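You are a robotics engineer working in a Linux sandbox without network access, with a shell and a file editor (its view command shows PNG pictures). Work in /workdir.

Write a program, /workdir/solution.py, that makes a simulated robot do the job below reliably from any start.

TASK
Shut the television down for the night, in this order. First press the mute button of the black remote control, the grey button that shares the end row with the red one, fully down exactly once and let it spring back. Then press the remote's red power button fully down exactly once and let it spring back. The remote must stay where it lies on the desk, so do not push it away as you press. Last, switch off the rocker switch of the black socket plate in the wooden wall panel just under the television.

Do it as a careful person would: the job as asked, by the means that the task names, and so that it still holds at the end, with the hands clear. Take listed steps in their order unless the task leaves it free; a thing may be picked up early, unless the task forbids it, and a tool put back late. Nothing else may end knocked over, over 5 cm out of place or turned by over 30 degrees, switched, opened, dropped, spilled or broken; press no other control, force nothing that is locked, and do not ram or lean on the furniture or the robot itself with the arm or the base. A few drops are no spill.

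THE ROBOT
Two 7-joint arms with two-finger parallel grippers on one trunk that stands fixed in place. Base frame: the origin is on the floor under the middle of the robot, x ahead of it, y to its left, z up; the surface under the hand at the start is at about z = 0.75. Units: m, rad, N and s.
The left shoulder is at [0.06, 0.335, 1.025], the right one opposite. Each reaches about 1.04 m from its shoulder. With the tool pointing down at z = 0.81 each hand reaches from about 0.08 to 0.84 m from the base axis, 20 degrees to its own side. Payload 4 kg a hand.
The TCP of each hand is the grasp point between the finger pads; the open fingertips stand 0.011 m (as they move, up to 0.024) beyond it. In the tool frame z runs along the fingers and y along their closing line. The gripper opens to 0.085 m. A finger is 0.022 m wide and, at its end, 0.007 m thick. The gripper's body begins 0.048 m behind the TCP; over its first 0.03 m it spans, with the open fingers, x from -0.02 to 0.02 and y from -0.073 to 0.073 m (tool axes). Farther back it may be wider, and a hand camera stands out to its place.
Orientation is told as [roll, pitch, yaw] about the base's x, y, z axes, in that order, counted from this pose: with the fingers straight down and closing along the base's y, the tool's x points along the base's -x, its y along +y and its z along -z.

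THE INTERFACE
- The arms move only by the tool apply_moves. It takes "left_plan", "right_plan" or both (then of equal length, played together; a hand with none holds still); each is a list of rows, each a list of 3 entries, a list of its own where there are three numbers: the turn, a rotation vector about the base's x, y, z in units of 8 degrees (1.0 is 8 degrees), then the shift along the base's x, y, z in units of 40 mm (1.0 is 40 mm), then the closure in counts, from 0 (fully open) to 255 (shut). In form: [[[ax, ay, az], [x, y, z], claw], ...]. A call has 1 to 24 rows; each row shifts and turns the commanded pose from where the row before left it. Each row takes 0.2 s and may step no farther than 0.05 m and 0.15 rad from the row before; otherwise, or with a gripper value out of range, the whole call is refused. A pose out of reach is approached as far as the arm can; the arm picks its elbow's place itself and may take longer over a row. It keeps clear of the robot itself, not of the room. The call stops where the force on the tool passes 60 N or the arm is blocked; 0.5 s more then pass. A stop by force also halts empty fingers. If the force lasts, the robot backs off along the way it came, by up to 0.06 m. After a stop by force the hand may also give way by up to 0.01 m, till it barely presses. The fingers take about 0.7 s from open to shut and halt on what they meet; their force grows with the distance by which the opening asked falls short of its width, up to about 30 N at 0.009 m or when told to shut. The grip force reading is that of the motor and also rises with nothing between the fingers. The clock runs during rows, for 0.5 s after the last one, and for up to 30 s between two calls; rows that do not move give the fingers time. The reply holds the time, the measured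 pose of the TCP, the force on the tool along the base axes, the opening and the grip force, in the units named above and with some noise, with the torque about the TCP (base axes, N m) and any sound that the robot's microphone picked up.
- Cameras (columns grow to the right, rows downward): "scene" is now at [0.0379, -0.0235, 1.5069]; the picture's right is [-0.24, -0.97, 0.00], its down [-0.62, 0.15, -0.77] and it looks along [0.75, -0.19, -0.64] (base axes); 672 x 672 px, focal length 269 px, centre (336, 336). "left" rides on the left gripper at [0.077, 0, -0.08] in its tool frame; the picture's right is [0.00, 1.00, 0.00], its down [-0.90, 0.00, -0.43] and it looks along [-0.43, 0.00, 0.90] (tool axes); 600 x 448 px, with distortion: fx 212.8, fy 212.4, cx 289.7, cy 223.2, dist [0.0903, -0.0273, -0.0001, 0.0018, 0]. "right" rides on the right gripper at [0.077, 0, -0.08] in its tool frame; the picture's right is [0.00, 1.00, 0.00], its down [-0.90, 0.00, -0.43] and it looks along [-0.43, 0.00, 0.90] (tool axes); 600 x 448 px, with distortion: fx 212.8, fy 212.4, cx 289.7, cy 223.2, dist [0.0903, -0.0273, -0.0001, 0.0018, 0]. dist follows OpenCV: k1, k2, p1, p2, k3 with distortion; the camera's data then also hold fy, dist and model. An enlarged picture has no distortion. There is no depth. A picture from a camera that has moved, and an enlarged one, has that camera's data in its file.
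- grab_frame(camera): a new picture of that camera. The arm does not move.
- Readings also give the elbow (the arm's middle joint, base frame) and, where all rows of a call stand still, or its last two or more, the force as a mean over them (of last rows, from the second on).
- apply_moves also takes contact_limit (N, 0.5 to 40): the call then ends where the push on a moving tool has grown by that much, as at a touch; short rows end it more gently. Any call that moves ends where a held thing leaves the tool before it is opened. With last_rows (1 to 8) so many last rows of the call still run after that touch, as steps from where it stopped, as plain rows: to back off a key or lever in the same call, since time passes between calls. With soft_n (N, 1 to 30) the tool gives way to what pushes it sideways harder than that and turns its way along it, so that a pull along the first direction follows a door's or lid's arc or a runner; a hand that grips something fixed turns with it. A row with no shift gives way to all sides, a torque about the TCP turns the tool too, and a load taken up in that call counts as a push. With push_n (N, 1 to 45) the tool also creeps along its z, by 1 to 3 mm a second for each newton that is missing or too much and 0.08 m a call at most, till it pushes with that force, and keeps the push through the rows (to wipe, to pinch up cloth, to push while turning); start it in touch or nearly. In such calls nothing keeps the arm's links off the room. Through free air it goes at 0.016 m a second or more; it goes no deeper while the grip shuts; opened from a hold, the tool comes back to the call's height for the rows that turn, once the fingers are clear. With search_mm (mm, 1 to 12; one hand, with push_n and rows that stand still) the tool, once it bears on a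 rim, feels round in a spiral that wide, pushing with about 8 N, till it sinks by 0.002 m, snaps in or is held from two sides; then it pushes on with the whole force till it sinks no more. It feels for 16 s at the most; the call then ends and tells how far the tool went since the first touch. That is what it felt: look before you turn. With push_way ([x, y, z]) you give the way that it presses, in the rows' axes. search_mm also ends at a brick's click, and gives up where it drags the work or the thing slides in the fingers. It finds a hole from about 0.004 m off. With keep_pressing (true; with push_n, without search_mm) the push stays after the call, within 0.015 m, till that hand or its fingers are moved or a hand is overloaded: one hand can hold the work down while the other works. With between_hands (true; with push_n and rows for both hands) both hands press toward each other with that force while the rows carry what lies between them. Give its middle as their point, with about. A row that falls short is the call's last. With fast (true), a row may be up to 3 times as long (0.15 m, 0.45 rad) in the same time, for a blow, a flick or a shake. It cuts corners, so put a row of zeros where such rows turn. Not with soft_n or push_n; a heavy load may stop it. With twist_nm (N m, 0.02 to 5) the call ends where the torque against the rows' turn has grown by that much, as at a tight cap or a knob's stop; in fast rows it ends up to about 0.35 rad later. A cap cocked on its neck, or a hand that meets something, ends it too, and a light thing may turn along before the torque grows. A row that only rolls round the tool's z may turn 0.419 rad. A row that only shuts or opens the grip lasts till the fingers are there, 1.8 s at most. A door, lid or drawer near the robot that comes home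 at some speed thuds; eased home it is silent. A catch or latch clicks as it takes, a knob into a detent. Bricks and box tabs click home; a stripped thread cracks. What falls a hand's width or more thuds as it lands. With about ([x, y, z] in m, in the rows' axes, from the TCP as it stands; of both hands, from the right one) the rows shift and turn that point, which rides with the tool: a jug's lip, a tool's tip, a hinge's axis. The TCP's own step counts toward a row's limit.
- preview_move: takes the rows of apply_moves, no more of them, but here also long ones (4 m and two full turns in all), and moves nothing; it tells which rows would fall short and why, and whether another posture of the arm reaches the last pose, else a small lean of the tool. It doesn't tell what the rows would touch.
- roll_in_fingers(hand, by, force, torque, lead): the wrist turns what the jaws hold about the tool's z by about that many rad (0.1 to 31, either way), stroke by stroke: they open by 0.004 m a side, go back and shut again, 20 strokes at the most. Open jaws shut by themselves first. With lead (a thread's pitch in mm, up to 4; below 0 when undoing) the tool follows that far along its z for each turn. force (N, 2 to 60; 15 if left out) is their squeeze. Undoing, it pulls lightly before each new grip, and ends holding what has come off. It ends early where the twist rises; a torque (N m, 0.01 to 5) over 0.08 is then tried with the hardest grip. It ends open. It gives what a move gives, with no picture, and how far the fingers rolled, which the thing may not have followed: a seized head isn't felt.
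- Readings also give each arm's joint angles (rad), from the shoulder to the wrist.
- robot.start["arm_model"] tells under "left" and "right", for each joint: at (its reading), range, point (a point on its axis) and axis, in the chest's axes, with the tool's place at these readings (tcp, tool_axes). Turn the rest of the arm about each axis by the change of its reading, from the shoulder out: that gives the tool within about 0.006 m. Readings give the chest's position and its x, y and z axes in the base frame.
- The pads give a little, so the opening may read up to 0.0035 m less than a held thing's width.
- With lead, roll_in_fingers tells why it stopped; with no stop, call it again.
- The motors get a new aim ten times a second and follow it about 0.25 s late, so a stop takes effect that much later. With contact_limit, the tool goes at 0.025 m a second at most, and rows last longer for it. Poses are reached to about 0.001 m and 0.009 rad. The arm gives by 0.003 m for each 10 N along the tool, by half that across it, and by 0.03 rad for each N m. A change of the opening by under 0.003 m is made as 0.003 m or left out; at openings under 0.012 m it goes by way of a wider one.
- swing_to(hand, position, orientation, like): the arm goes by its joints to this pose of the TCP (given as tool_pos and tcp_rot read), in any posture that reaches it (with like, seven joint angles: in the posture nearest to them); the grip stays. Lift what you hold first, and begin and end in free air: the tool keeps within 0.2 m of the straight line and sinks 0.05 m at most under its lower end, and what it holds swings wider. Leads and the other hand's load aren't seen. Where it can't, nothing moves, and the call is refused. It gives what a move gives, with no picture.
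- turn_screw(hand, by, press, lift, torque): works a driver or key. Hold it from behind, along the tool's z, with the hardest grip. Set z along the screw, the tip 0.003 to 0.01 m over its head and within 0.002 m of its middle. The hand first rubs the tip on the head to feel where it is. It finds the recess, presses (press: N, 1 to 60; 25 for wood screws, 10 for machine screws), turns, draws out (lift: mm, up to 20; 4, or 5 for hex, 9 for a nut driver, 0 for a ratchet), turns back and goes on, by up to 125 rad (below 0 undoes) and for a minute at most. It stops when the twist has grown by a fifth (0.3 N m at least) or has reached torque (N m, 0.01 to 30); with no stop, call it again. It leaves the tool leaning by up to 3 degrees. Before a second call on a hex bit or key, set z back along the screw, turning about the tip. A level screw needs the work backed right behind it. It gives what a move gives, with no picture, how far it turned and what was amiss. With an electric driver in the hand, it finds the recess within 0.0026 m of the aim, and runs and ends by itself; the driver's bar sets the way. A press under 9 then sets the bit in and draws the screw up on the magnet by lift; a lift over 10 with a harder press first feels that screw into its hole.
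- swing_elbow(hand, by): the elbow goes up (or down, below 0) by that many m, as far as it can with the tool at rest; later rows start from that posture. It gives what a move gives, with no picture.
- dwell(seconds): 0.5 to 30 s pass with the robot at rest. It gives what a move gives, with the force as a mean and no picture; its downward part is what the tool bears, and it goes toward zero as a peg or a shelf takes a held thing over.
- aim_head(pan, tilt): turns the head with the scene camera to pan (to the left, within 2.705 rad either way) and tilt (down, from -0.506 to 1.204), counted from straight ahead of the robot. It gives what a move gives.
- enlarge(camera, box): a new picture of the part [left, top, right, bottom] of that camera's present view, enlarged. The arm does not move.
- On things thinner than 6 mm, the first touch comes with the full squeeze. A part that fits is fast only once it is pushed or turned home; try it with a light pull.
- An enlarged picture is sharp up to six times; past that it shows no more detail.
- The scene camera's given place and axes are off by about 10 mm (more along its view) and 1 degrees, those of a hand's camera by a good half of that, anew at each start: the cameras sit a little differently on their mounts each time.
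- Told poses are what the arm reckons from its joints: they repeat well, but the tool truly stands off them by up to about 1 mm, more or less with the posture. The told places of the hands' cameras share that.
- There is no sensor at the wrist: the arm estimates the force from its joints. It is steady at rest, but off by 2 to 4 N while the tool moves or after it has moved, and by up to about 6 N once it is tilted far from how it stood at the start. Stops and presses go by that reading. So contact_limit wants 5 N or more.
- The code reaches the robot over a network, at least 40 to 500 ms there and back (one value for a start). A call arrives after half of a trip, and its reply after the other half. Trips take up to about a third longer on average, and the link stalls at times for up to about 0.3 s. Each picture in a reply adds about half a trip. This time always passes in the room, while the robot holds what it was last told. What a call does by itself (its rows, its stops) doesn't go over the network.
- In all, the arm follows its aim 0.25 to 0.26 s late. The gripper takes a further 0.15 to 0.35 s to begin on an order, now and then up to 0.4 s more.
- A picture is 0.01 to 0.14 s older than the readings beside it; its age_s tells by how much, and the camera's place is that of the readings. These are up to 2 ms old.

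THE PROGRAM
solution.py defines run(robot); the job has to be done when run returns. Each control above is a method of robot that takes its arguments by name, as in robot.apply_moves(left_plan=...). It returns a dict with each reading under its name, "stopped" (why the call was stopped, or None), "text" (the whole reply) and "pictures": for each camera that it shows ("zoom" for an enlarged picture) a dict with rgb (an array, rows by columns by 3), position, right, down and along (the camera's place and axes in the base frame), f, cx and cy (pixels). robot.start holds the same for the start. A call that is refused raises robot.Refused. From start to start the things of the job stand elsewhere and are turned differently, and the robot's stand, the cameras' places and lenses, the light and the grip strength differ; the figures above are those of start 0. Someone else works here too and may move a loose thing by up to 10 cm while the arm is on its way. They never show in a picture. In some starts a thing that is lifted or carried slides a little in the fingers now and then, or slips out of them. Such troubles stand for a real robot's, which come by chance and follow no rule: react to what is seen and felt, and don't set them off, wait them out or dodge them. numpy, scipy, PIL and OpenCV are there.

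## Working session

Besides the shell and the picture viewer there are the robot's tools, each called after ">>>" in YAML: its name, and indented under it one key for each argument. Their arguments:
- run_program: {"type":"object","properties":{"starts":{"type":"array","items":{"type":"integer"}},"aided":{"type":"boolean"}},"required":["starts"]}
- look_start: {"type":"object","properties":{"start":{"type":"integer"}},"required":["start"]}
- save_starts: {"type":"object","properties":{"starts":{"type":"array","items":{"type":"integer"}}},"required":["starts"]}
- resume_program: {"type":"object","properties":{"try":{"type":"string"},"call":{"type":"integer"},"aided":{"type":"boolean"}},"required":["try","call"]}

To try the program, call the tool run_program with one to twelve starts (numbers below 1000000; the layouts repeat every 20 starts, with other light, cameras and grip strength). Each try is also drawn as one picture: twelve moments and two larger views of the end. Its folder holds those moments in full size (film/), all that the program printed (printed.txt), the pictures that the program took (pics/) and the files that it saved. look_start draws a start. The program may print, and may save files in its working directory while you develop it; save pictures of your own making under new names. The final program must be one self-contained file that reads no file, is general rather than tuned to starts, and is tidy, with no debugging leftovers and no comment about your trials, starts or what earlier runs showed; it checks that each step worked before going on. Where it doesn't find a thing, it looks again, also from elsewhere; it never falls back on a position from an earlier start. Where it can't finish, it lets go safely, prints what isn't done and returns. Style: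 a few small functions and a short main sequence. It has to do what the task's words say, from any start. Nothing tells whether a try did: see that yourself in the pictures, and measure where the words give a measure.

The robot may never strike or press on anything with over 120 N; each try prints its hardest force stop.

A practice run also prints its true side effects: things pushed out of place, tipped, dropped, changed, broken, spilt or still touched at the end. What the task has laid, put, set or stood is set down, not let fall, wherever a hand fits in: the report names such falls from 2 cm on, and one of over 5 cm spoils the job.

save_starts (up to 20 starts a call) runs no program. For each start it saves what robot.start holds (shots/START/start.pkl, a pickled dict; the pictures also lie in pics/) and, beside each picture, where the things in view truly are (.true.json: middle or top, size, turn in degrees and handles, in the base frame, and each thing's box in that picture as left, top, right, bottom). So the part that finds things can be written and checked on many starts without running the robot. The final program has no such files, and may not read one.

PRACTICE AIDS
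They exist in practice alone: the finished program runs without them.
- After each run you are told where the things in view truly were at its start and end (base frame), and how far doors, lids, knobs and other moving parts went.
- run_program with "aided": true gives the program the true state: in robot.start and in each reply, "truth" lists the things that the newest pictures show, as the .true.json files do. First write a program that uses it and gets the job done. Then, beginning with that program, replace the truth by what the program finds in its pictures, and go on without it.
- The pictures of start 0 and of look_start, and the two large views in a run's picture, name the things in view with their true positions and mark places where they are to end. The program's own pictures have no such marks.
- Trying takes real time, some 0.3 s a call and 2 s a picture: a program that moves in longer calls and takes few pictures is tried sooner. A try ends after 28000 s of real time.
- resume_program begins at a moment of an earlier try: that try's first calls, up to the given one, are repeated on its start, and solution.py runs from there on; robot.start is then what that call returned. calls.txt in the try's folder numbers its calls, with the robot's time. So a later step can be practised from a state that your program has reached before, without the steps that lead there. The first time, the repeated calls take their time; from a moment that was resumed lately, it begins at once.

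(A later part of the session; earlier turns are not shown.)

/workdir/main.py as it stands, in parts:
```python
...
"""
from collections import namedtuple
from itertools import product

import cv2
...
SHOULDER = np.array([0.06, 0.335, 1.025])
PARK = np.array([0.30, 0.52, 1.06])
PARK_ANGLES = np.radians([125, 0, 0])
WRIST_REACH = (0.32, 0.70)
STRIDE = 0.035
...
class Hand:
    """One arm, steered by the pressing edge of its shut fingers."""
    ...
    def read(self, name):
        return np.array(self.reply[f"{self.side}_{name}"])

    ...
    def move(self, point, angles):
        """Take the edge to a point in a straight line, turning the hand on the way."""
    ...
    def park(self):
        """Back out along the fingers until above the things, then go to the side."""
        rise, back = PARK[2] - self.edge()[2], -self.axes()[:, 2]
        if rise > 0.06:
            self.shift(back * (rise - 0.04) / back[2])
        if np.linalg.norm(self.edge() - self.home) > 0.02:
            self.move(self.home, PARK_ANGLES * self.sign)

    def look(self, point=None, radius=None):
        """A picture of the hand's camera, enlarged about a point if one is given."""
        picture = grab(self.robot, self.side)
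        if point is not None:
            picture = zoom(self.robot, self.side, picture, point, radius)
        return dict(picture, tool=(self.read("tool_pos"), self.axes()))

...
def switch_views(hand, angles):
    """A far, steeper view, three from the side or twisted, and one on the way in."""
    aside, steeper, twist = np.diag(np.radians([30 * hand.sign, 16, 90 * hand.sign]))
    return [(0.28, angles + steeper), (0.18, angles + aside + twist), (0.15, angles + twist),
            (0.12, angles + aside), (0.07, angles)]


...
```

```bash
cd /workdir && cat > solution.py <<'E'
import sys
sys.path.insert(0, "/workdir")
import main
from main import *

def run(robot):
    hand = Hand(robot, "right")
    J = lambda tag: print(tag, hand.read("joint angles").round(2), hand.read("tool_pos"), hand.read("tcp_rot"), hand.reply["clock"])
    J("start")
    R = Rotation.from_euler("xyz", hand.read("tcp_rot")).as_euler("ZYZ")
    print(np.degrees(R))
    hand.angles = np.array([R[0], R[1], R[2]])
    hand.home = np.array([0.45, -0.52, 1.06])
    hand.park()
    J("parked")
    try:
        hand.reply = robot.swing_to(hand="right", position=hand.read("tool_pos").tolist(), orientation=hand.read("tcp_rot").tolist(), like=[0, 0.4, 0, 1.4, 0, 1.4, 1.5])
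        print(hand.reply["text"][-700:])
    except robot.Refused as e:
        print("refused", e)
    J("swung")
E
```

```text
(no output)
```

>>> resume_program:
  try: "025_start37"
  call: 36

```text
start 37: the program ran to its end; ended at 67 s after 3 calls; force stops 0; side effects: none; picture: runs/028_start37/film.png
truly, at the start (base frame, m): remote mute button middle [0.411, -0.204, 0.769], slid to -0.0 (shut 0.0, open 0.002); remote power button middle [0.434, -0.195, 0.769], slid to -0.0 (shut 0.0, open 0.002); spare socket switch middle [0.941, -0.153, 0.814], turned to 14.0 degrees (shut 0.0, open 14.0); television remote middle [0.399, -0.14, 0.759], turned -158.0 degrees; tea caddy lid middle [0.587, -0.515, 0.791], turned to -0.0 degrees (shut 0.0, open 100.0); remote volume down button middle [0.398, -0.105, 0.769], slid to -0.0 (shut 0.0, open 0.002); teaspoon middle [0.455, -0.35, 0.757], turned 98.0 degrees; teaspoon middle [0.5, -0.345, 0.757], turned 94.0 degrees; remote channel down button middle [0.375, -0.114, 0.769], slid to -0.0 (shut 0.0, open 0.002); remote volume up button middle [0.404, -0.12, 0.769], slid to -0.0 (shut 0.0, open 0.002); remote channel up button middle [0.381, -0.13, 0.769], slid to -0.0 (shut 0.0, open 0.002); mug middle [0.6, -0.285, 0.792], turned -140.0 degrees; used tea bag middle [0.445, -0.525, 0.759]; tea bag dish middle [0.445, -0.525, 0.758], turned -90.0 degrees; remote number zero button middle [0.401, -0.144, 0.769], slid to -0.0 (shut 0.0, open 0.002); tea caddy middle [0.59, -0.515, 0.768], turned -90.0 degrees
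truly, at the end (base frame, m): remote mute button middle [0.41, -0.205, 0.769], slid to -0.0 (shut 0.0, open 0.002); remote power button middle [0.434, -0.195, 0.769], slid to -0.0 (shut 0.0, open 0.002); spare socket switch middle [0.941, -0.153, 0.814], turned to 14.0 degrees (shut 0.0, open 14.0); television remote middle [0.399, -0.141, 0.759], turned -159.0 degrees; tea caddy lid middle [0.587, -0.515, 0.791], turned to -0.0 degrees (shut 0.0, open 100.0); used tea bag middle [0.445, -0.525, 0.759]; tea bag dish middle [0.445, -0.525, 0.758], turned -90.0 degrees; tea caddy middle [0.59, -0.515, 0.768], turned -90.0 degrees; teaspoon middle [0.455, -0.35, 0.757], turned 98.0 degrees; teaspoon middle [0.5, -0.345, 0.757], turned 94.0 degrees; lid middle [0.83, -0.43, 0.96], turned -110.0 degrees; coaster middle [0.33, -0.32, 0.753], turned -78.0 degrees; mug middle [0.6, -0.285, 0.792], turned -140.0 degrees; lid middle [0.835, -0.32, 0.96], turned -80.0 degrees; instant coffee pot middle [0.725, -0.355, 0.771], turned -90.0 degrees
truly, parts that move: remote mute button slides from 0 (shut) to 2 (open) mm: -0 at the start, -0 to 2 on the way, -0 at the end; remote power button slides from 0 (shut) to 2 (open) mm: -0 at the start, -0 to 2 on the way, -0 at the end; spare socket switch turns from 0 (shut) to 14 (open) degrees: 14 at the start, 14 to 14 on the way, 14 at the end; tea caddy lid turns from 0 (shut) to 100 (open) degrees: -0 at the start, -0 to -0 on the way, -0 at the end; remote volume down button slides from 0 (shut) to 2 (open) mm: -0 at the start, -0 to -0 on the way, -0 at the end; remote channel down button slides from 0 (shut) to 2 (open) mm: -0 at the start, -0 to -0 on the way, -0 at the end; remote volume up button slides from 0 (shut)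 to 2 (open) mm: -0 at the start, -0 to -0 on the way, -0 at the end; remote channel up button slides from 0 (shut) to 2 (open) mm: -0 at the start, -0 to -0 on the way, -0 at the end
start [ 0.74  0.67  0.92  2.27 -1.4   0.88  2.33] [ 0.4347 -0.1954  0.8133] [ 2.000e-03  3.860e-01 -2.034e+00] 57.4
[-116.84398465   22.11645287    0.28197418]
parked [ 0.34  0.48  1.26  1.41 -0.46  1.58  1.85] [ 0.4553 -0.5114  1.0835] [-0.004  0.    -2.18 ] 62.6
8, 1.084]
left_tcp_rot: [0.0, 0.002, 2.182]
left_ft_force: [-0.9, 0.4, 1.6]
left_wrist_torque: [-0.14, -0.14, 0.32]
left_width: 0.0
left_finger_force: 21.4
left_joint angles: [-0.054, -0.03, 0.572, 1.761, 0.014, 1.405, 1.585]
left_elbow: [0.0509, 0.3361, 1.4451]
right_tool_pos: [0.4552, -0.5114, 1.0836]
right_tcp_rot: [-0.007, 0.0, -2.18]
right_ft_force: [0.1, -0.6, -2.8]
right_wrist_torque: [-0.1, -0.01, -0.12]
right_width: 0.0
right_finger_force: 21.9
right_joint angles: [-0.279, 0.298, 0.218, 1.384, -0.065, 1.471, 1.456]
right_elbow: [0.179, -0.3701, 1.427]
chest position: [0.0001, -0.0, 1.0246]
chest axes: [[1.0, 0.0, 0.0], [0.0, 1.0, 0.0], [0.0, 0.0, 1.0]]
head pan, tilt: [0.002, 0.798]
swung [-0.28  0.3   0.22  1.38 -0.06  1.47  1.46] [ 0.4552 -0.5114  1.0836] [-0.007  0.    -2.18 ] 66.4
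```

```bash
cd /workdir && python3 - <<'E'
s=open('main.py').read()
s=s.replace("PARK = np.array([0.30, 0.52, 1.06])\nPARK_ANGLES = np.radians([125, 0, 0])\n",
"PARK = np.array([0.45, 0.52, 1.06])\nPARK_ANGLES = np.radians([125, 0, 0])\nPARK_JOINTS = [-0.3, 0.3, 0.2, 1.4, 0.0, 1.45, 1.45]\n")
s=s.replace('''        """Back out along the fingers until above the things, then go to the side."""
''','''        """Back out along the fingers until above the things, go aside and untwist the arm."""
''')
s=s.replace('''            self.move(self.home, PARK_ANGLES * self.sign)
''','''            self.move(self.home, PARK_ANGLES * self.sign)
        if np.abs(self.read("joint angles") - PARK_JOINTS).max() > 0.5:
            print("   swing", self.side, self.read("joint angles").round(2))  # DEBUG
            with suppress(self.robot.Refused):
                self.reply = self.robot.swing_to(
                    hand=self.side, position=self.read("tool_pos").tolist(),
                    orientation=self.read("tcp_rot").tolist(), like=PARK_JOINTS)
''')
s=s.replace("from collections import namedtuple\n","from collections import namedtuple\nfrom contextlib import suppress\n")
s=s.replace('''    return [(0.28, angles + steeper), (0.18, angles + aside + twist), (0.15, angles + twist),
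            (0.12, angles + aside), (0.07, angles)]''','''    return [(0.28, angles + steeper + twist / 3), (0.18, angles + aside + twist),
            (0.15, angles + twist), (0.12, angles + aside), (0.07, angles)]''')
open('main.py','w').write(s)
E
cat > solution.py <<'E'
import sys
sys.path.insert(0, "/workdir")
import main
from main import *
import builtins
def quiet(*a):
    if not str(a[0]).startswith(("   confirm", "   push", "   view", "   plate")):
        builtins.print(*a)
main.print = quiet
log = []
old = Hand.play
def play(self, steps):
    try:
        old(self, steps)
    finally:
        log.append(self.read("joint angles"))
        if "out of reach" in self.reply["text"]:
            print([l[:160] for l in self.reply["text"].split("\n") if "out of reach" in l])
Hand.play = play
def wrap(f):
    def g(*a):
        log.clear()
        try:
            return f(*a)
        finally:
            if log: print("   min", np.min(log, 0).round(1), "max", np.max(log, 0).round(1))
    return g
main.work_remote = wrap(main.work_remote)
main.work_switch = wrap(main.work_switch)
E
```

```text
(no output)
```

>>> run_program:
  starts: [57,58,52,55,42]
  aided: true

```text
start 57: the program ran to its end; ended at 105 s after 70 calls; force stops 0; side effects: none; picture: runs/029_start57/film.png
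truly, at the start (base frame, m): remote mute button middle [0.411, -0.204, 0.769], slid to -0.0 (shut 0.0, open 0.002); remote power button middle [0.434, -0.195, 0.769], slid to -0.0 (shut 0.0, open 0.002); spare socket switch middle [0.941, -0.153, 0.814], turned to 14.0 degrees (shut 0.0, open 14.0); television remote middle [0.399, -0.14, 0.759], turned -158.0 degrees; teaspoon middle [0.455, -0.35, 0.757], turned 98.0 degrees; teaspoon middle [0.5, -0.345, 0.757], turned 94.0 degrees; remote number three button middle [0.405, -0.188, 0.769], slid to -0.0 (shut 0.0, open 0.002); mug middle [0.6, -0.285, 0.792], turned -140.0 degrees; remote number two button middle [0.416, -0.184, 0.769], slid to -0.0 (shut 0.0, open 0.002); remote number one button middle [0.428, -0.179, 0.769], slid to -0.0 (shut 0.0, open 0.002); remote number six button middle [0.399, -0.175, 0.769], slid to -0.0 (shut 0.0, open 0.002); remote number five button middle [0.411, -0.171, 0.769], slid to -0.0 (shut 0.0, open 0.002); remote number four button middle [0.423, -0.166, 0.769], slid to -0.0 (shut 0.0, open 0.002); coaster middle [0.33, -0.32, 0.753], turned -78.0 degrees; remote number nine button middle [0.394, -0.162, 0.769], slid to -0.0 (shut 0.0, open 0.002); remote number eight button middle [0.406, -0.158, 0.769], slid to -0.0 (shut 0.0, open 0.002)
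truly, at the end (base frame, m): remote mute button middle [0.409, -0.204, 0.769], slid to -0.0 (shut 0.0, open 0.002); remote power button middle [0.433, -0.195, 0.769], slid to -0.0 (shut 0.0, open 0.002); spare socket switch middle [0.941, -0.153, 0.814], turned to -0.0 degrees (shut 0.0, open 14.0); television remote middle [0.398, -0.141, 0.759], turned -159.0 degrees; tea caddy lid middle [0.587, -0.515, 0.791], turned to -0.0 degrees (shut 0.0, open 100.0); used tea bag middle [0.445, -0.525, 0.759]; tea bag dish middle [0.445, -0.525, 0.758], turned -90.0 degrees; tea caddy middle [0.59, -0.515, 0.768], turned -90.0 degrees; kettle switch middle [0.778, 0.484, 0.947], turned to 0.0 degrees (shut 0.0, open 14.0); kettle lid middle [0.784, 0.585, 0.942], turned to -0.0 degrees (shut 0.0, open 80.0); teaspoon middle [0.455, -0.35, 0.757], turned 98.0 degrees; spray bottle middle [0.615, 0.314, 0.853], turned -165.0 degrees; red cloth middle [0.632, 0.419, 0.761], its own corners [[0.575, 0.364, 0.756], [0.559, 0.376, 0.757], [0.694, 0.379, 0.759], [0.708, 0.386, 0.756]], 43% lying open; teaspoon middle [0.5, -0.345, 0.757], turned 94.0 degrees; lid middle [0.83, -0.43, 0.96], turned -110.0 degrees; coaster middle [0.33, -0.32, 0.753], turned -78.0 degrees
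truly, parts that move: remote mute button slides from 0 (shut) to 2 (open) mm: -0 at the start, -0 to 2 on the way, -0 at the end; remote power button slides from 0 (shut) to 2 (open) mm: -0 at the start, -0 to 2 on the way, -0 at the end; spare socket switch turns from 0 (shut) to 14 (open) degrees: 14 at the start, -0 to 14 on the way, -0 at the end; remote number three button slides from 0 (shut) to 2 (open) mm: -0 at the start, -0 to -0 on the way, -0 at the end; remote number two button slides from 0 (shut) to 2 (open) mm: -0 at the start, -0 to -0 on the way, -0 at the end; remote number one button slides from 0 (shut) to 2 (open) mm: -0 at the start, -0 to -0 on the way, -0 at the end; remote number six button slides from 0 (shut) to 2 (open) mm: -0 at the start, -0 to -0 on the way, -0 at the end; remote number five button slides from 0 (shut) to 2 (open) mm: -0 at the start, -0 to -0 on the way, -0 at the end
   swing right [-1.02  0.44 -0.93  1.35  0.34  1.53  1.08]
   guess [ 0.436 -0.204  0.771  3.526] right [-116.   22.    0.]
mute button pressed
power button pressed
   min [ 0.2 -0.3 -0.1  1.7 -1.5  0.6 -0.8] max [ 0.5  0.6  0.7  2.3 -0.   1.2  2.5]
   swing right [ 0.16  0.37  0.89  1.4  -0.29  1.51  1.68]
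   after [2.35 0.69]
socket switched off
   min [ 0.2  0.7 -0.3  0.8  0.4  0.2  0.2] max [0.7 1.1 0.4 1.5 1.2 1.  2.1]

start 58: the program ran to its end; ended at 98 s after 71 calls; force stops 0; side effects: none; picture: runs/029_start58/film.png
truly, at the start (base frame, m): spare socket switch middle [0.941, -0.153, 0.814], turned to 14.0 degrees (shut 0.0, open 14.0); television remote middle [0.284, -0.007, 0.759], turned 80.0 degrees; mug middle [0.6, -0.285, 0.792], turned -140.0 degrees; teaspoon middle [0.5, -0.345, 0.757], turned 94.0 degrees; teaspoon middle [0.455, -0.35, 0.757], turned 98.0 degrees; mug middle [0.56, -0.145, 0.792], turned -125.0 degrees; coaster middle [0.33, -0.32, 0.753], turned -78.0 degrees; spray trigger middle [0.637, 0.32, 0.917], turned to -0.0 degrees (shut 0.0, open 20.0); remote channel down button middle [0.319, 0.0, 0.769], slid to -0.0 (shut 0.0, open 0.002); remote channel up button middle [0.302, 0.003, 0.769], slid to -0.0 (shut 0.0, open 0.002); remote volume down button middle [0.314, -0.025, 0.769], slid to -0.0 (shut 0.0, open 0.002); remote volume up button middle [0.298, -0.022, 0.769], slid to -0.0 (shut 0.0, open 0.002); remote number zero button middle [0.279, -0.006, 0.769], slid to -0.0 (shut 0.0, open 0.002); remote number nine button middle [0.268, 0.009, 0.769], slid to -0.0 (shut 0.0, open 0.002); remote number eight button middle [0.265, -0.003, 0.769], slid to -0.0 (shut 0.0, open 0.002); tea caddy lid middle [0.587, -0.515, 0.791], turned to -0.0 degrees (shut 0.0, open 100.0)
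truly, at the end (base frame, m): remote mute button middle [0.223, 0.018, 0.769], slid to -0.0 (shut 0.0, open 0.002); remote power button middle [0.219, -0.007, 0.769], slid to -0.0 (shut 0.0, open 0.002); spare socket switch middle [0.941, -0.153, 0.814], turned to -0.0 degrees (shut 0.0, open 14.0); television remote middle [0.283, -0.006, 0.759], turned 80.0 degrees; tea caddy lid middle [0.587, -0.515, 0.791], turned to -0.0 degrees (shut 0.0, open 100.0); used tea bag middle [0.445, -0.525, 0.759]; tea bag dish middle [0.445, -0.525, 0.758], turned -90.0 degrees; tea caddy middle [0.59, -0.515, 0.768], turned -90.0 degrees; kettle switch middle [0.778, 0.484, 0.947], turned to 0.0 degrees (shut 0.0, open 14.0); kettle lid middle [0.784, 0.585, 0.942], turned to -0.0 degrees (shut 0.0, open 80.0); teaspoon middle [0.455, -0.35, 0.757], turned 98.0 degrees; spray bottle middle [0.615, 0.314, 0.853], turned -165.0 degrees; red cloth middle [0.632, 0.419, 0.761], its own corners [[0.575, 0.364, 0.756], [0.559, 0.376, 0.757], [0.694, 0.379, 0.759], [0.708, 0.386, 0.756]], 43% lying open; teaspoon middle [0.5, -0.345, 0.757], turned 94.0 degrees; lid middle [0.83, -0.43, 0.96], turned -110.0 degrees; coaster middle [0.33, -0.32, 0.753], turned -78.0 degrees
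truly, parts that move: spare socket switch turns from 0 (shut) to 14 (open) degrees: 14 at the start, -0 to 14 on the way, -0 at the end; spray trigger turns from 0 (shut) to 20 (open) degrees: -0 at the start, -0 to -0 on the way, -0 at the end; remote channel down button slides from 0 (shut) to 2 (open) mm: -0 at the start, -0 to -0 on the way, -0 at the end; remote channel up button slides from 0 (shut) to 2 (open) mm: -0 at the start, -0 to -0 on the way, -0 at the end; remote volume down button slides from 0 (shut) to 2 (open) mm: -0 at the start, -0 to -0 on the way, -0 at the end; remote volume up button slides from 0 (shut) to 2 (open) mm: -0 at the start, -0 to -0 on the way, -0 at the end; remote number zero button slides from 0 (shut) to 2 (open) mm: -0 at the start, -0 to -0 on the way, -0 at the end; remote number nine button slides from 0 (shut) to 2 (open) mm: -0 at the start, -0 to -0 on the way, -0 at the end
   swing right [-1.    0.42 -0.87  1.36  0.31  1.5   1.1 ]
   guess [0.228 0.    0.771 1.414] left [27. 22.  0.]
mute button pressed
power button pressed
   min [ 0.3  0.1 -0.6  1.6 -0.4  0.5 -0.1] max [ 0.7  0.7 -0.2  2.1  0.1  1.4  2.1]
   after [1.31 0.28]
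socket switched off
   min [ 0.2  0.5 -0.3  0.8  0.4  0.2  0.2] max [0.8 1.1 0.4 1.5 1.3 1.  2.1]

start 52: the program ran to its end; ended at 98 s after 71 calls; force stops 0; side effects: none; picture: runs/029_start52/film.png
truly, at the start (base frame, m): remote mute button middle [0.367, -0.105, 0.769], slid to -0.0 (shut 0.0, open 0.002); remote power button middle [0.378, -0.083, 0.769], slid to -0.0 (shut 0.0, open 0.002); spare socket switch middle [0.941, -0.153, 0.814], turned to 14.0 degrees (shut 0.0, open 14.0); television remote middle [0.315, -0.066, 0.759], turned -116.0 degrees; mug middle [0.6, -0.285, 0.792], turned -140.0 degrees; teaspoon middle [0.5, -0.345, 0.757], turned 94.0 degrees; teaspoon middle [0.455, -0.35, 0.757], turned 98.0 degrees; mug middle [0.56, -0.145, 0.792], turned -125.0 degrees; instant coffee pot middle [0.725, -0.355, 0.771], turned -90.0 degrees; tea caddy lid middle [0.587, -0.515, 0.791], turned to -0.0 degrees (shut 0.0, open 100.0); sugar pot middle [0.725, -0.245, 0.771], turned -90.0 degrees; remote number one button middle [0.362, -0.075, 0.769], slid to -0.0 (shut 0.0, open 0.002); remote number four button middle [0.35, -0.069, 0.769], slid to -0.0 (shut 0.0, open 0.002); remote number seven button middle [0.337, -0.063, 0.769], slid to -0.0 (shut 0.0, open 0.002); lid middle [0.835, -0.32, 0.96], turned -80.0 degrees; remote number two button middle [0.357, -0.087, 0.769], slid to -0.0 (shut 0.0, open 0.002)
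truly, at the end (base frame, m): remote mute button middle [0.366, -0.107, 0.769], slid to -0.0 (shut 0.0, open 0.002); remote power button middle [0.377, -0.085, 0.769], slid to -0.0 (shut 0.0, open 0.002); spare socket switch middle [0.941, -0.153, 0.814], turned to -0.0 degrees (shut 0.0, open 14.0); television remote middle [0.315, -0.067, 0.759], turned -117.0 degrees; spray trigger middle [0.637, 0.32, 0.917], turned to -0.0 degrees (shut 0.0, open 20.0); tea caddy lid middle [0.587, -0.515, 0.791], turned to -0.0 degrees (shut 0.0, open 100.0); used tea bag middle [0.445, -0.525, 0.759]; tea bag dish middle [0.445, -0.525, 0.758], turned -90.0 degrees; tea caddy middle [0.59, -0.515, 0.768], turned -90.0 degrees; kettle switch middle [0.778, 0.484, 0.947], turned to 0.0 degrees (shut 0.0, open 14.0); kettle lid middle [0.784, 0.585, 0.942], turned to -0.0 degrees (shut 0.0, open 80.0); teaspoon middle [0.455, -0.35, 0.757], turned 98.0 degrees; spray bottle middle [0.615, 0.314, 0.853], turned -165.0 degrees; red cloth middle [0.632, 0.419, 0.761], its own corners [[0.575, 0.364, 0.756], [0.559, 0.376, 0.757], [0.694, 0.379, 0.759], [0.708, 0.386, 0.756]], 43% lying open; teaspoon middle [0.5, -0.345, 0.757], turned 94.0 degrees; lid middle [0.83, -0.43, 0.96], turned -110.0 degrees
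truly, parts that move: remote mute button slides from 0 (shut) to 2 (open) mm: -0 at the start, -0 to 2 on the way, -0 at the end; remote power button slides from 0 (shut) to 2 (open) mm: -0 at the start, -0 to 2 on the way, -0 at the end; spare socket switch turns from 0 (shut) to 14 (open) degrees: 14 at the start, -0 to 14 on the way, -0 at the end; tea caddy lid turns from 0 (shut) to 100 (open) degrees: -0 at the start, -0 to -0 on the way, -0 at the end; remote number one button slides from 0 (shut) to 2 (open) mm: -0 at the start, -0 to -0 on the way, -0 at the end; remote number four button slides from 0 (shut) to 2 (open) mm: -0 at the start, -0 to -0 on the way, -0 at the end; remote number seven button slides from 0 (shut) to 2 (open) mm: -0 at the start, -0 to -0 on the way, -0 at the end; remote number two button slides from 0 (shut) to 2 (open) mm: -0 at the start, -0 to -0 on the way, -0 at the end
   swing right [-0.86  0.36 -0.63  1.36  0.2   1.48  1.2 ]
   guess [ 0.387 -0.1    0.771  4.259] right [-99.  22.   0.]
mute button pressed
power button pressed
   min [ 0.3 -0.2 -0.3  1.7 -1.4  0.4 -0.9] max [0.6 0.6 0.4 2.3 0.  1.2 2.4]
   swing right [ 0.14  0.36  0.85  1.4  -0.26  1.5   1.66]
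   after [1.15 0.45]
socket switched off
   min [ 0.2  0.6 -0.3  0.8  0.4  0.1  0.2] max [0.8 1.1 0.4 1.5 1.2 1.  2.1]

start 55: the program ran to its end; ended at 97 s after 69 calls; force stops 0; side effects: none; picture: runs/029_start55/film.png
truly, at the start (base frame, m): remote mute button middle [0.352, 0.255, 0.769], slid to -0.0 (shut 0.0, open 0.002); remote power button middle [0.35, 0.23, 0.769], slid to -0.0 (shut 0.0, open 0.002); spare socket switch middle [0.941, -0.153, 0.814], turned to 14.0 degrees (shut 0.0, open 14.0); television remote middle [0.415, 0.237, 0.759], turned 85.0 degrees; spray trigger middle [0.637, 0.32, 0.917], turned to -0.0 degrees (shut 0.0, open 20.0); remote volume down button middle [0.447, 0.222, 0.769], slid to -0.0 (shut 0.0, open 0.002); remote channel down button middle [0.449, 0.247, 0.769], slid to -0.0 (shut 0.0, open 0.002); remote volume up button middle [0.43, 0.223, 0.769], slid to -0.0 (shut 0.0, open 0.002); remote channel up button middle [0.432, 0.248, 0.769], slid to -0.0 (shut 0.0, open 0.002); remote number zero button middle [0.41, 0.238, 0.769], slid to -0.0 (shut 0.0, open 0.002); spray bottle middle [0.615, 0.314, 0.853], turned -165.0 degrees; remote number eight button middle [0.396, 0.239, 0.769], slid to -0.0 (shut 0.0, open 0.002); remote number seven button middle [0.395, 0.226, 0.769], slid to -0.0 (shut 0.0, open 0.002); remote number nine button middle [0.397, 0.251, 0.769], slid to -0.0 (shut 0.0, open 0.002); remote number five button middle [0.382, 0.24, 0.769], slid to -0.0 (shut 0.0, open 0.002); remote number four button middle [0.381, 0.228, 0.769], slid to -0.0 (shut 0.0, open 0.002)
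truly, at the end (base frame, m): remote mute button middle [0.351, 0.256, 0.769], slid to -0.0 (shut 0.0, open 0.002); spare socket switch middle [0.941, -0.153, 0.814], turned to -0.0 degrees (shut 0.0, open 14.0); television remote middle [0.414, 0.237, 0.759], turned 85.0 degrees; tea caddy lid middle [0.587, -0.515, 0.791], turned to -0.0 degrees (shut 0.0, open 100.0); used tea bag middle [0.445, -0.525, 0.759]; tea bag dish middle [0.445, -0.525, 0.758], turned -90.0 degrees; tea caddy middle [0.59, -0.515, 0.768], turned -90.0 degrees; kettle switch middle [0.778, 0.484, 0.947], turned to 0.0 degrees (shut 0.0, open 14.0); kettle lid middle [0.784, 0.585, 0.942], turned to -0.0 degrees (shut 0.0, open 80.0); teaspoon middle [0.455, -0.35, 0.757], turned 98.0 degrees; spray bottle middle [0.615, 0.314, 0.853], turned -165.0 degrees; red cloth middle [0.632, 0.419, 0.761], its own corners [[0.575, 0.364, 0.756], [0.559, 0.376, 0.757], [0.694, 0.379, 0.759], [0.708, 0.386, 0.756]], 43% lying open; teaspoon middle [0.5, -0.345, 0.757], turned 94.0 degrees; lid middle [0.83, -0.43, 0.96], turned -110.0 degrees; coaster middle [0.33, -0.32, 0.753], turned -78.0 degrees; mug middle [0.6, -0.285, 0.792], turned -140.0 degrees
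truly, parts that move: remote mute button slides from 0 (shut) to 2 (open) mm: -0 at the start, -0 to 2 on the way, -0 at the end; remote power button slides from 0 (shut) to 2 (open) mm: -0 at the start, -0 to 2 on the way, -0 at the end; spare socket switch turns from 0 (shut) to 14 (open) degrees: 14 at the start, -0 to 14 on the way, -0 at the end; spray trigger turns from 0 (shut) to 20 (open) degrees: -0 at the start, -0 to -0 on the way, -0 at the end; remote volume down button slides from 0 (shut) to 2 (open) mm: -0 at the start, -0 to -0 on the way, -0 at the end; remote channel down button slides from 0 (shut) to 2 (open) mm: -0 at the start, -0 to -0 on the way, -0 at the end; remote volume up button slides from 0 (shut) to 2 (open) mm: -0 at the start, -0 to -0 on the way, -0 at the end; remote channel up button slides from 0 (shut) to 2 (open) mm: -0 at the start, -0 to -0 on the way, -0 at the end
   swing left [-0.81  0.35 -0.56  1.36  0.19  1.49  1.22]
   guess [0.378 0.255 0.771 1.501] left [71. 22.  0.]
mute button pressed
power button pressed
   min [-0.3 -0.  -0.2  1.8 -0.6  0.6  0. ] max [ 0.1  0.6  0.2  2.2 -0.1  1.4  2.5]
   after [1.57 0.08]
socket switched off
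   min [ 0.2  0.7 -0.4  0.8  0.6  0.2  0.1] max [0.7 1.1 0.2 1.5 1.3 1.1 2. ]

start 42: the program ran to its end; ended at 102 s after 71 calls; force stops 0; side effects: none; picture: runs/029_start42/film.png
truly, at the start (base frame, m): remote mute button middle [0.696, 0.096, 0.769], slid to -0.0 (shut 0.0, open 0.002); remote power button middle [0.717, 0.11, 0.769], slid to -0.0 (shut 0.0, open 0.002); spare socket switch middle [0.991, -0.153, 0.814], turned to 14.0 degrees (shut 0.0, open 14.0); television remote middle [0.672, 0.157, 0.759], turned -148.0 degrees; mug middle [0.65, -0.285, 0.792], turned -140.0 degrees; teaspoon middle [0.55, -0.345, 0.757], turned 94.0 degrees; teaspoon middle [0.505, -0.35, 0.757], turned 98.0 degrees; mug middle [0.61, -0.145, 0.792], turned -125.0 degrees; spray bottle middle [0.665, 0.314, 0.853], turned -165.0 degrees; remote channel down button middle [0.644, 0.179, 0.769], slid to -0.0 (shut 0.0, open 0.002); remote channel up button middle [0.653, 0.164, 0.769], slid to -0.0 (shut 0.0, open 0.002); remote volume down button middle [0.665, 0.192, 0.769], slid to -0.0 (shut 0.0, open 0.002); coaster middle [0.38, -0.32, 0.753], turned -78.0 degrees; remote volume up button middle [0.674, 0.178, 0.769], slid to -0.0 (shut 0.0, open 0.002); remote number zero button middle [0.675, 0.153, 0.769], slid to -0.0 (shut 0.0, open 0.002); remote number nine button middle [0.672, 0.135, 0.769], slid to -0.0 (shut 0.0, open 0.002)
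truly, at the end (base frame, m): remote mute button middle [0.694, 0.097, 0.769], slid to -0.0 (shut 0.0, open 0.002); spare socket switch middle [0.991, -0.153, 0.814], turned to -0.0 degrees (shut 0.0, open 14.0); television remote middle [0.672, 0.157, 0.759], turned -148.0 degrees; used tea bag middle [0.495, -0.525, 0.759]; tea bag dish middle [0.495, -0.525, 0.758], turned -90.0 degrees; tea caddy lid middle [0.637, -0.515, 0.791], turned to -0.0 degrees (shut 0.0, open 100.0); tea caddy middle [0.64, -0.515, 0.768], turned -90.0 degrees; teaspoon middle [0.505, -0.35, 0.757], turned 98.0 degrees; teaspoon middle [0.55, -0.345, 0.757], turned 94.0 degrees; coaster middle [0.38, -0.32, 0.753], turned -78.0 degrees; kettle switch middle [0.828, 0.484, 0.947], turned to 0.0 degrees (shut 0.0, open 14.0); spray bottle middle [0.665, 0.314, 0.853], turned -165.0 degrees; red cloth middle [0.682, 0.419, 0.761], its own corners [[0.625, 0.364, 0.756], [0.609, 0.376, 0.757], [0.744, 0.379, 0.759], [0.758, 0.386, 0.756]], 43% lying open; kettle lid middle [0.834, 0.586, 0.942], turned to -0.0 degrees (shut 0.0, open 80.0); mug middle [0.65, -0.285, 0.792], turned -140.0 degrees; tray middle [0.71, 0.383, 0.759], turned -93.0 degrees
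truly, parts that move: remote mute button slides from 0 (shut) to 2 (open) mm: -0 at the start, -0 to 2 on the way, -0 at the end; remote power button slides from 0 (shut) to 2 (open) mm: -0 at the start, -0 to 2 on the way, -0 at the end; spare socket switch turns from 0 (shut) to 14 (open) degrees: 14 at the start, -0 to 14 on the way, -0 at the end; remote channel down button slides from 0 (shut) to 2 (open) mm: -0 at the start, -0 to -0 on the way, -0 at the end; remote channel up button slides from 0 (shut) to 2 (open) mm: -0 at the start, -0 to -0 on the way, -0 at the end; remote volume down button slides from 0 (shut) to 2 (open) mm: -0 at the start, -0 to -0 on the way, -0 at the end; remote volume up button slides from 0 (shut) to 2 (open) mm: -0 at the start, -0 to -0 on the way, -0 at the end; remote number zero button slides from 0 (shut) to 2 (open) mm: -0 at the start, -0 to -0 on the way, -0 at the end
   swing right [-0.86  0.36 -0.63  1.36  0.21  1.48  1.2 ]
   guess [0.683 0.116 0.771 3.683] left [161.  22.   0.]
mute button pressed
power button pressed
   min [-0.1  0.  -0.6  1.3 -0.1  0.3 -1.9] max [ 0.5  1.  -0.2  2.2  0.6  1.1  0. ]
   swing left [-1.    0.42 -0.88  1.36  0.31  1.5   1.1 ]
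   after [2.04 0.32]
socket switched off
   min [ 0.2  0.7 -0.3  0.5  0.5  0.2  0.3] max [0.7 1.3 0.4 1.3 1.  1.1 2.3]
```

```bash
cd /workdir && sed '/# DEBUG/d' main.py > solution.py; awk 'length>100{print FILENAME": "FNR": "length}' solution.py; python3 -c "import solution"; cp solution.py final_b.py
```

```text
(no output)
```

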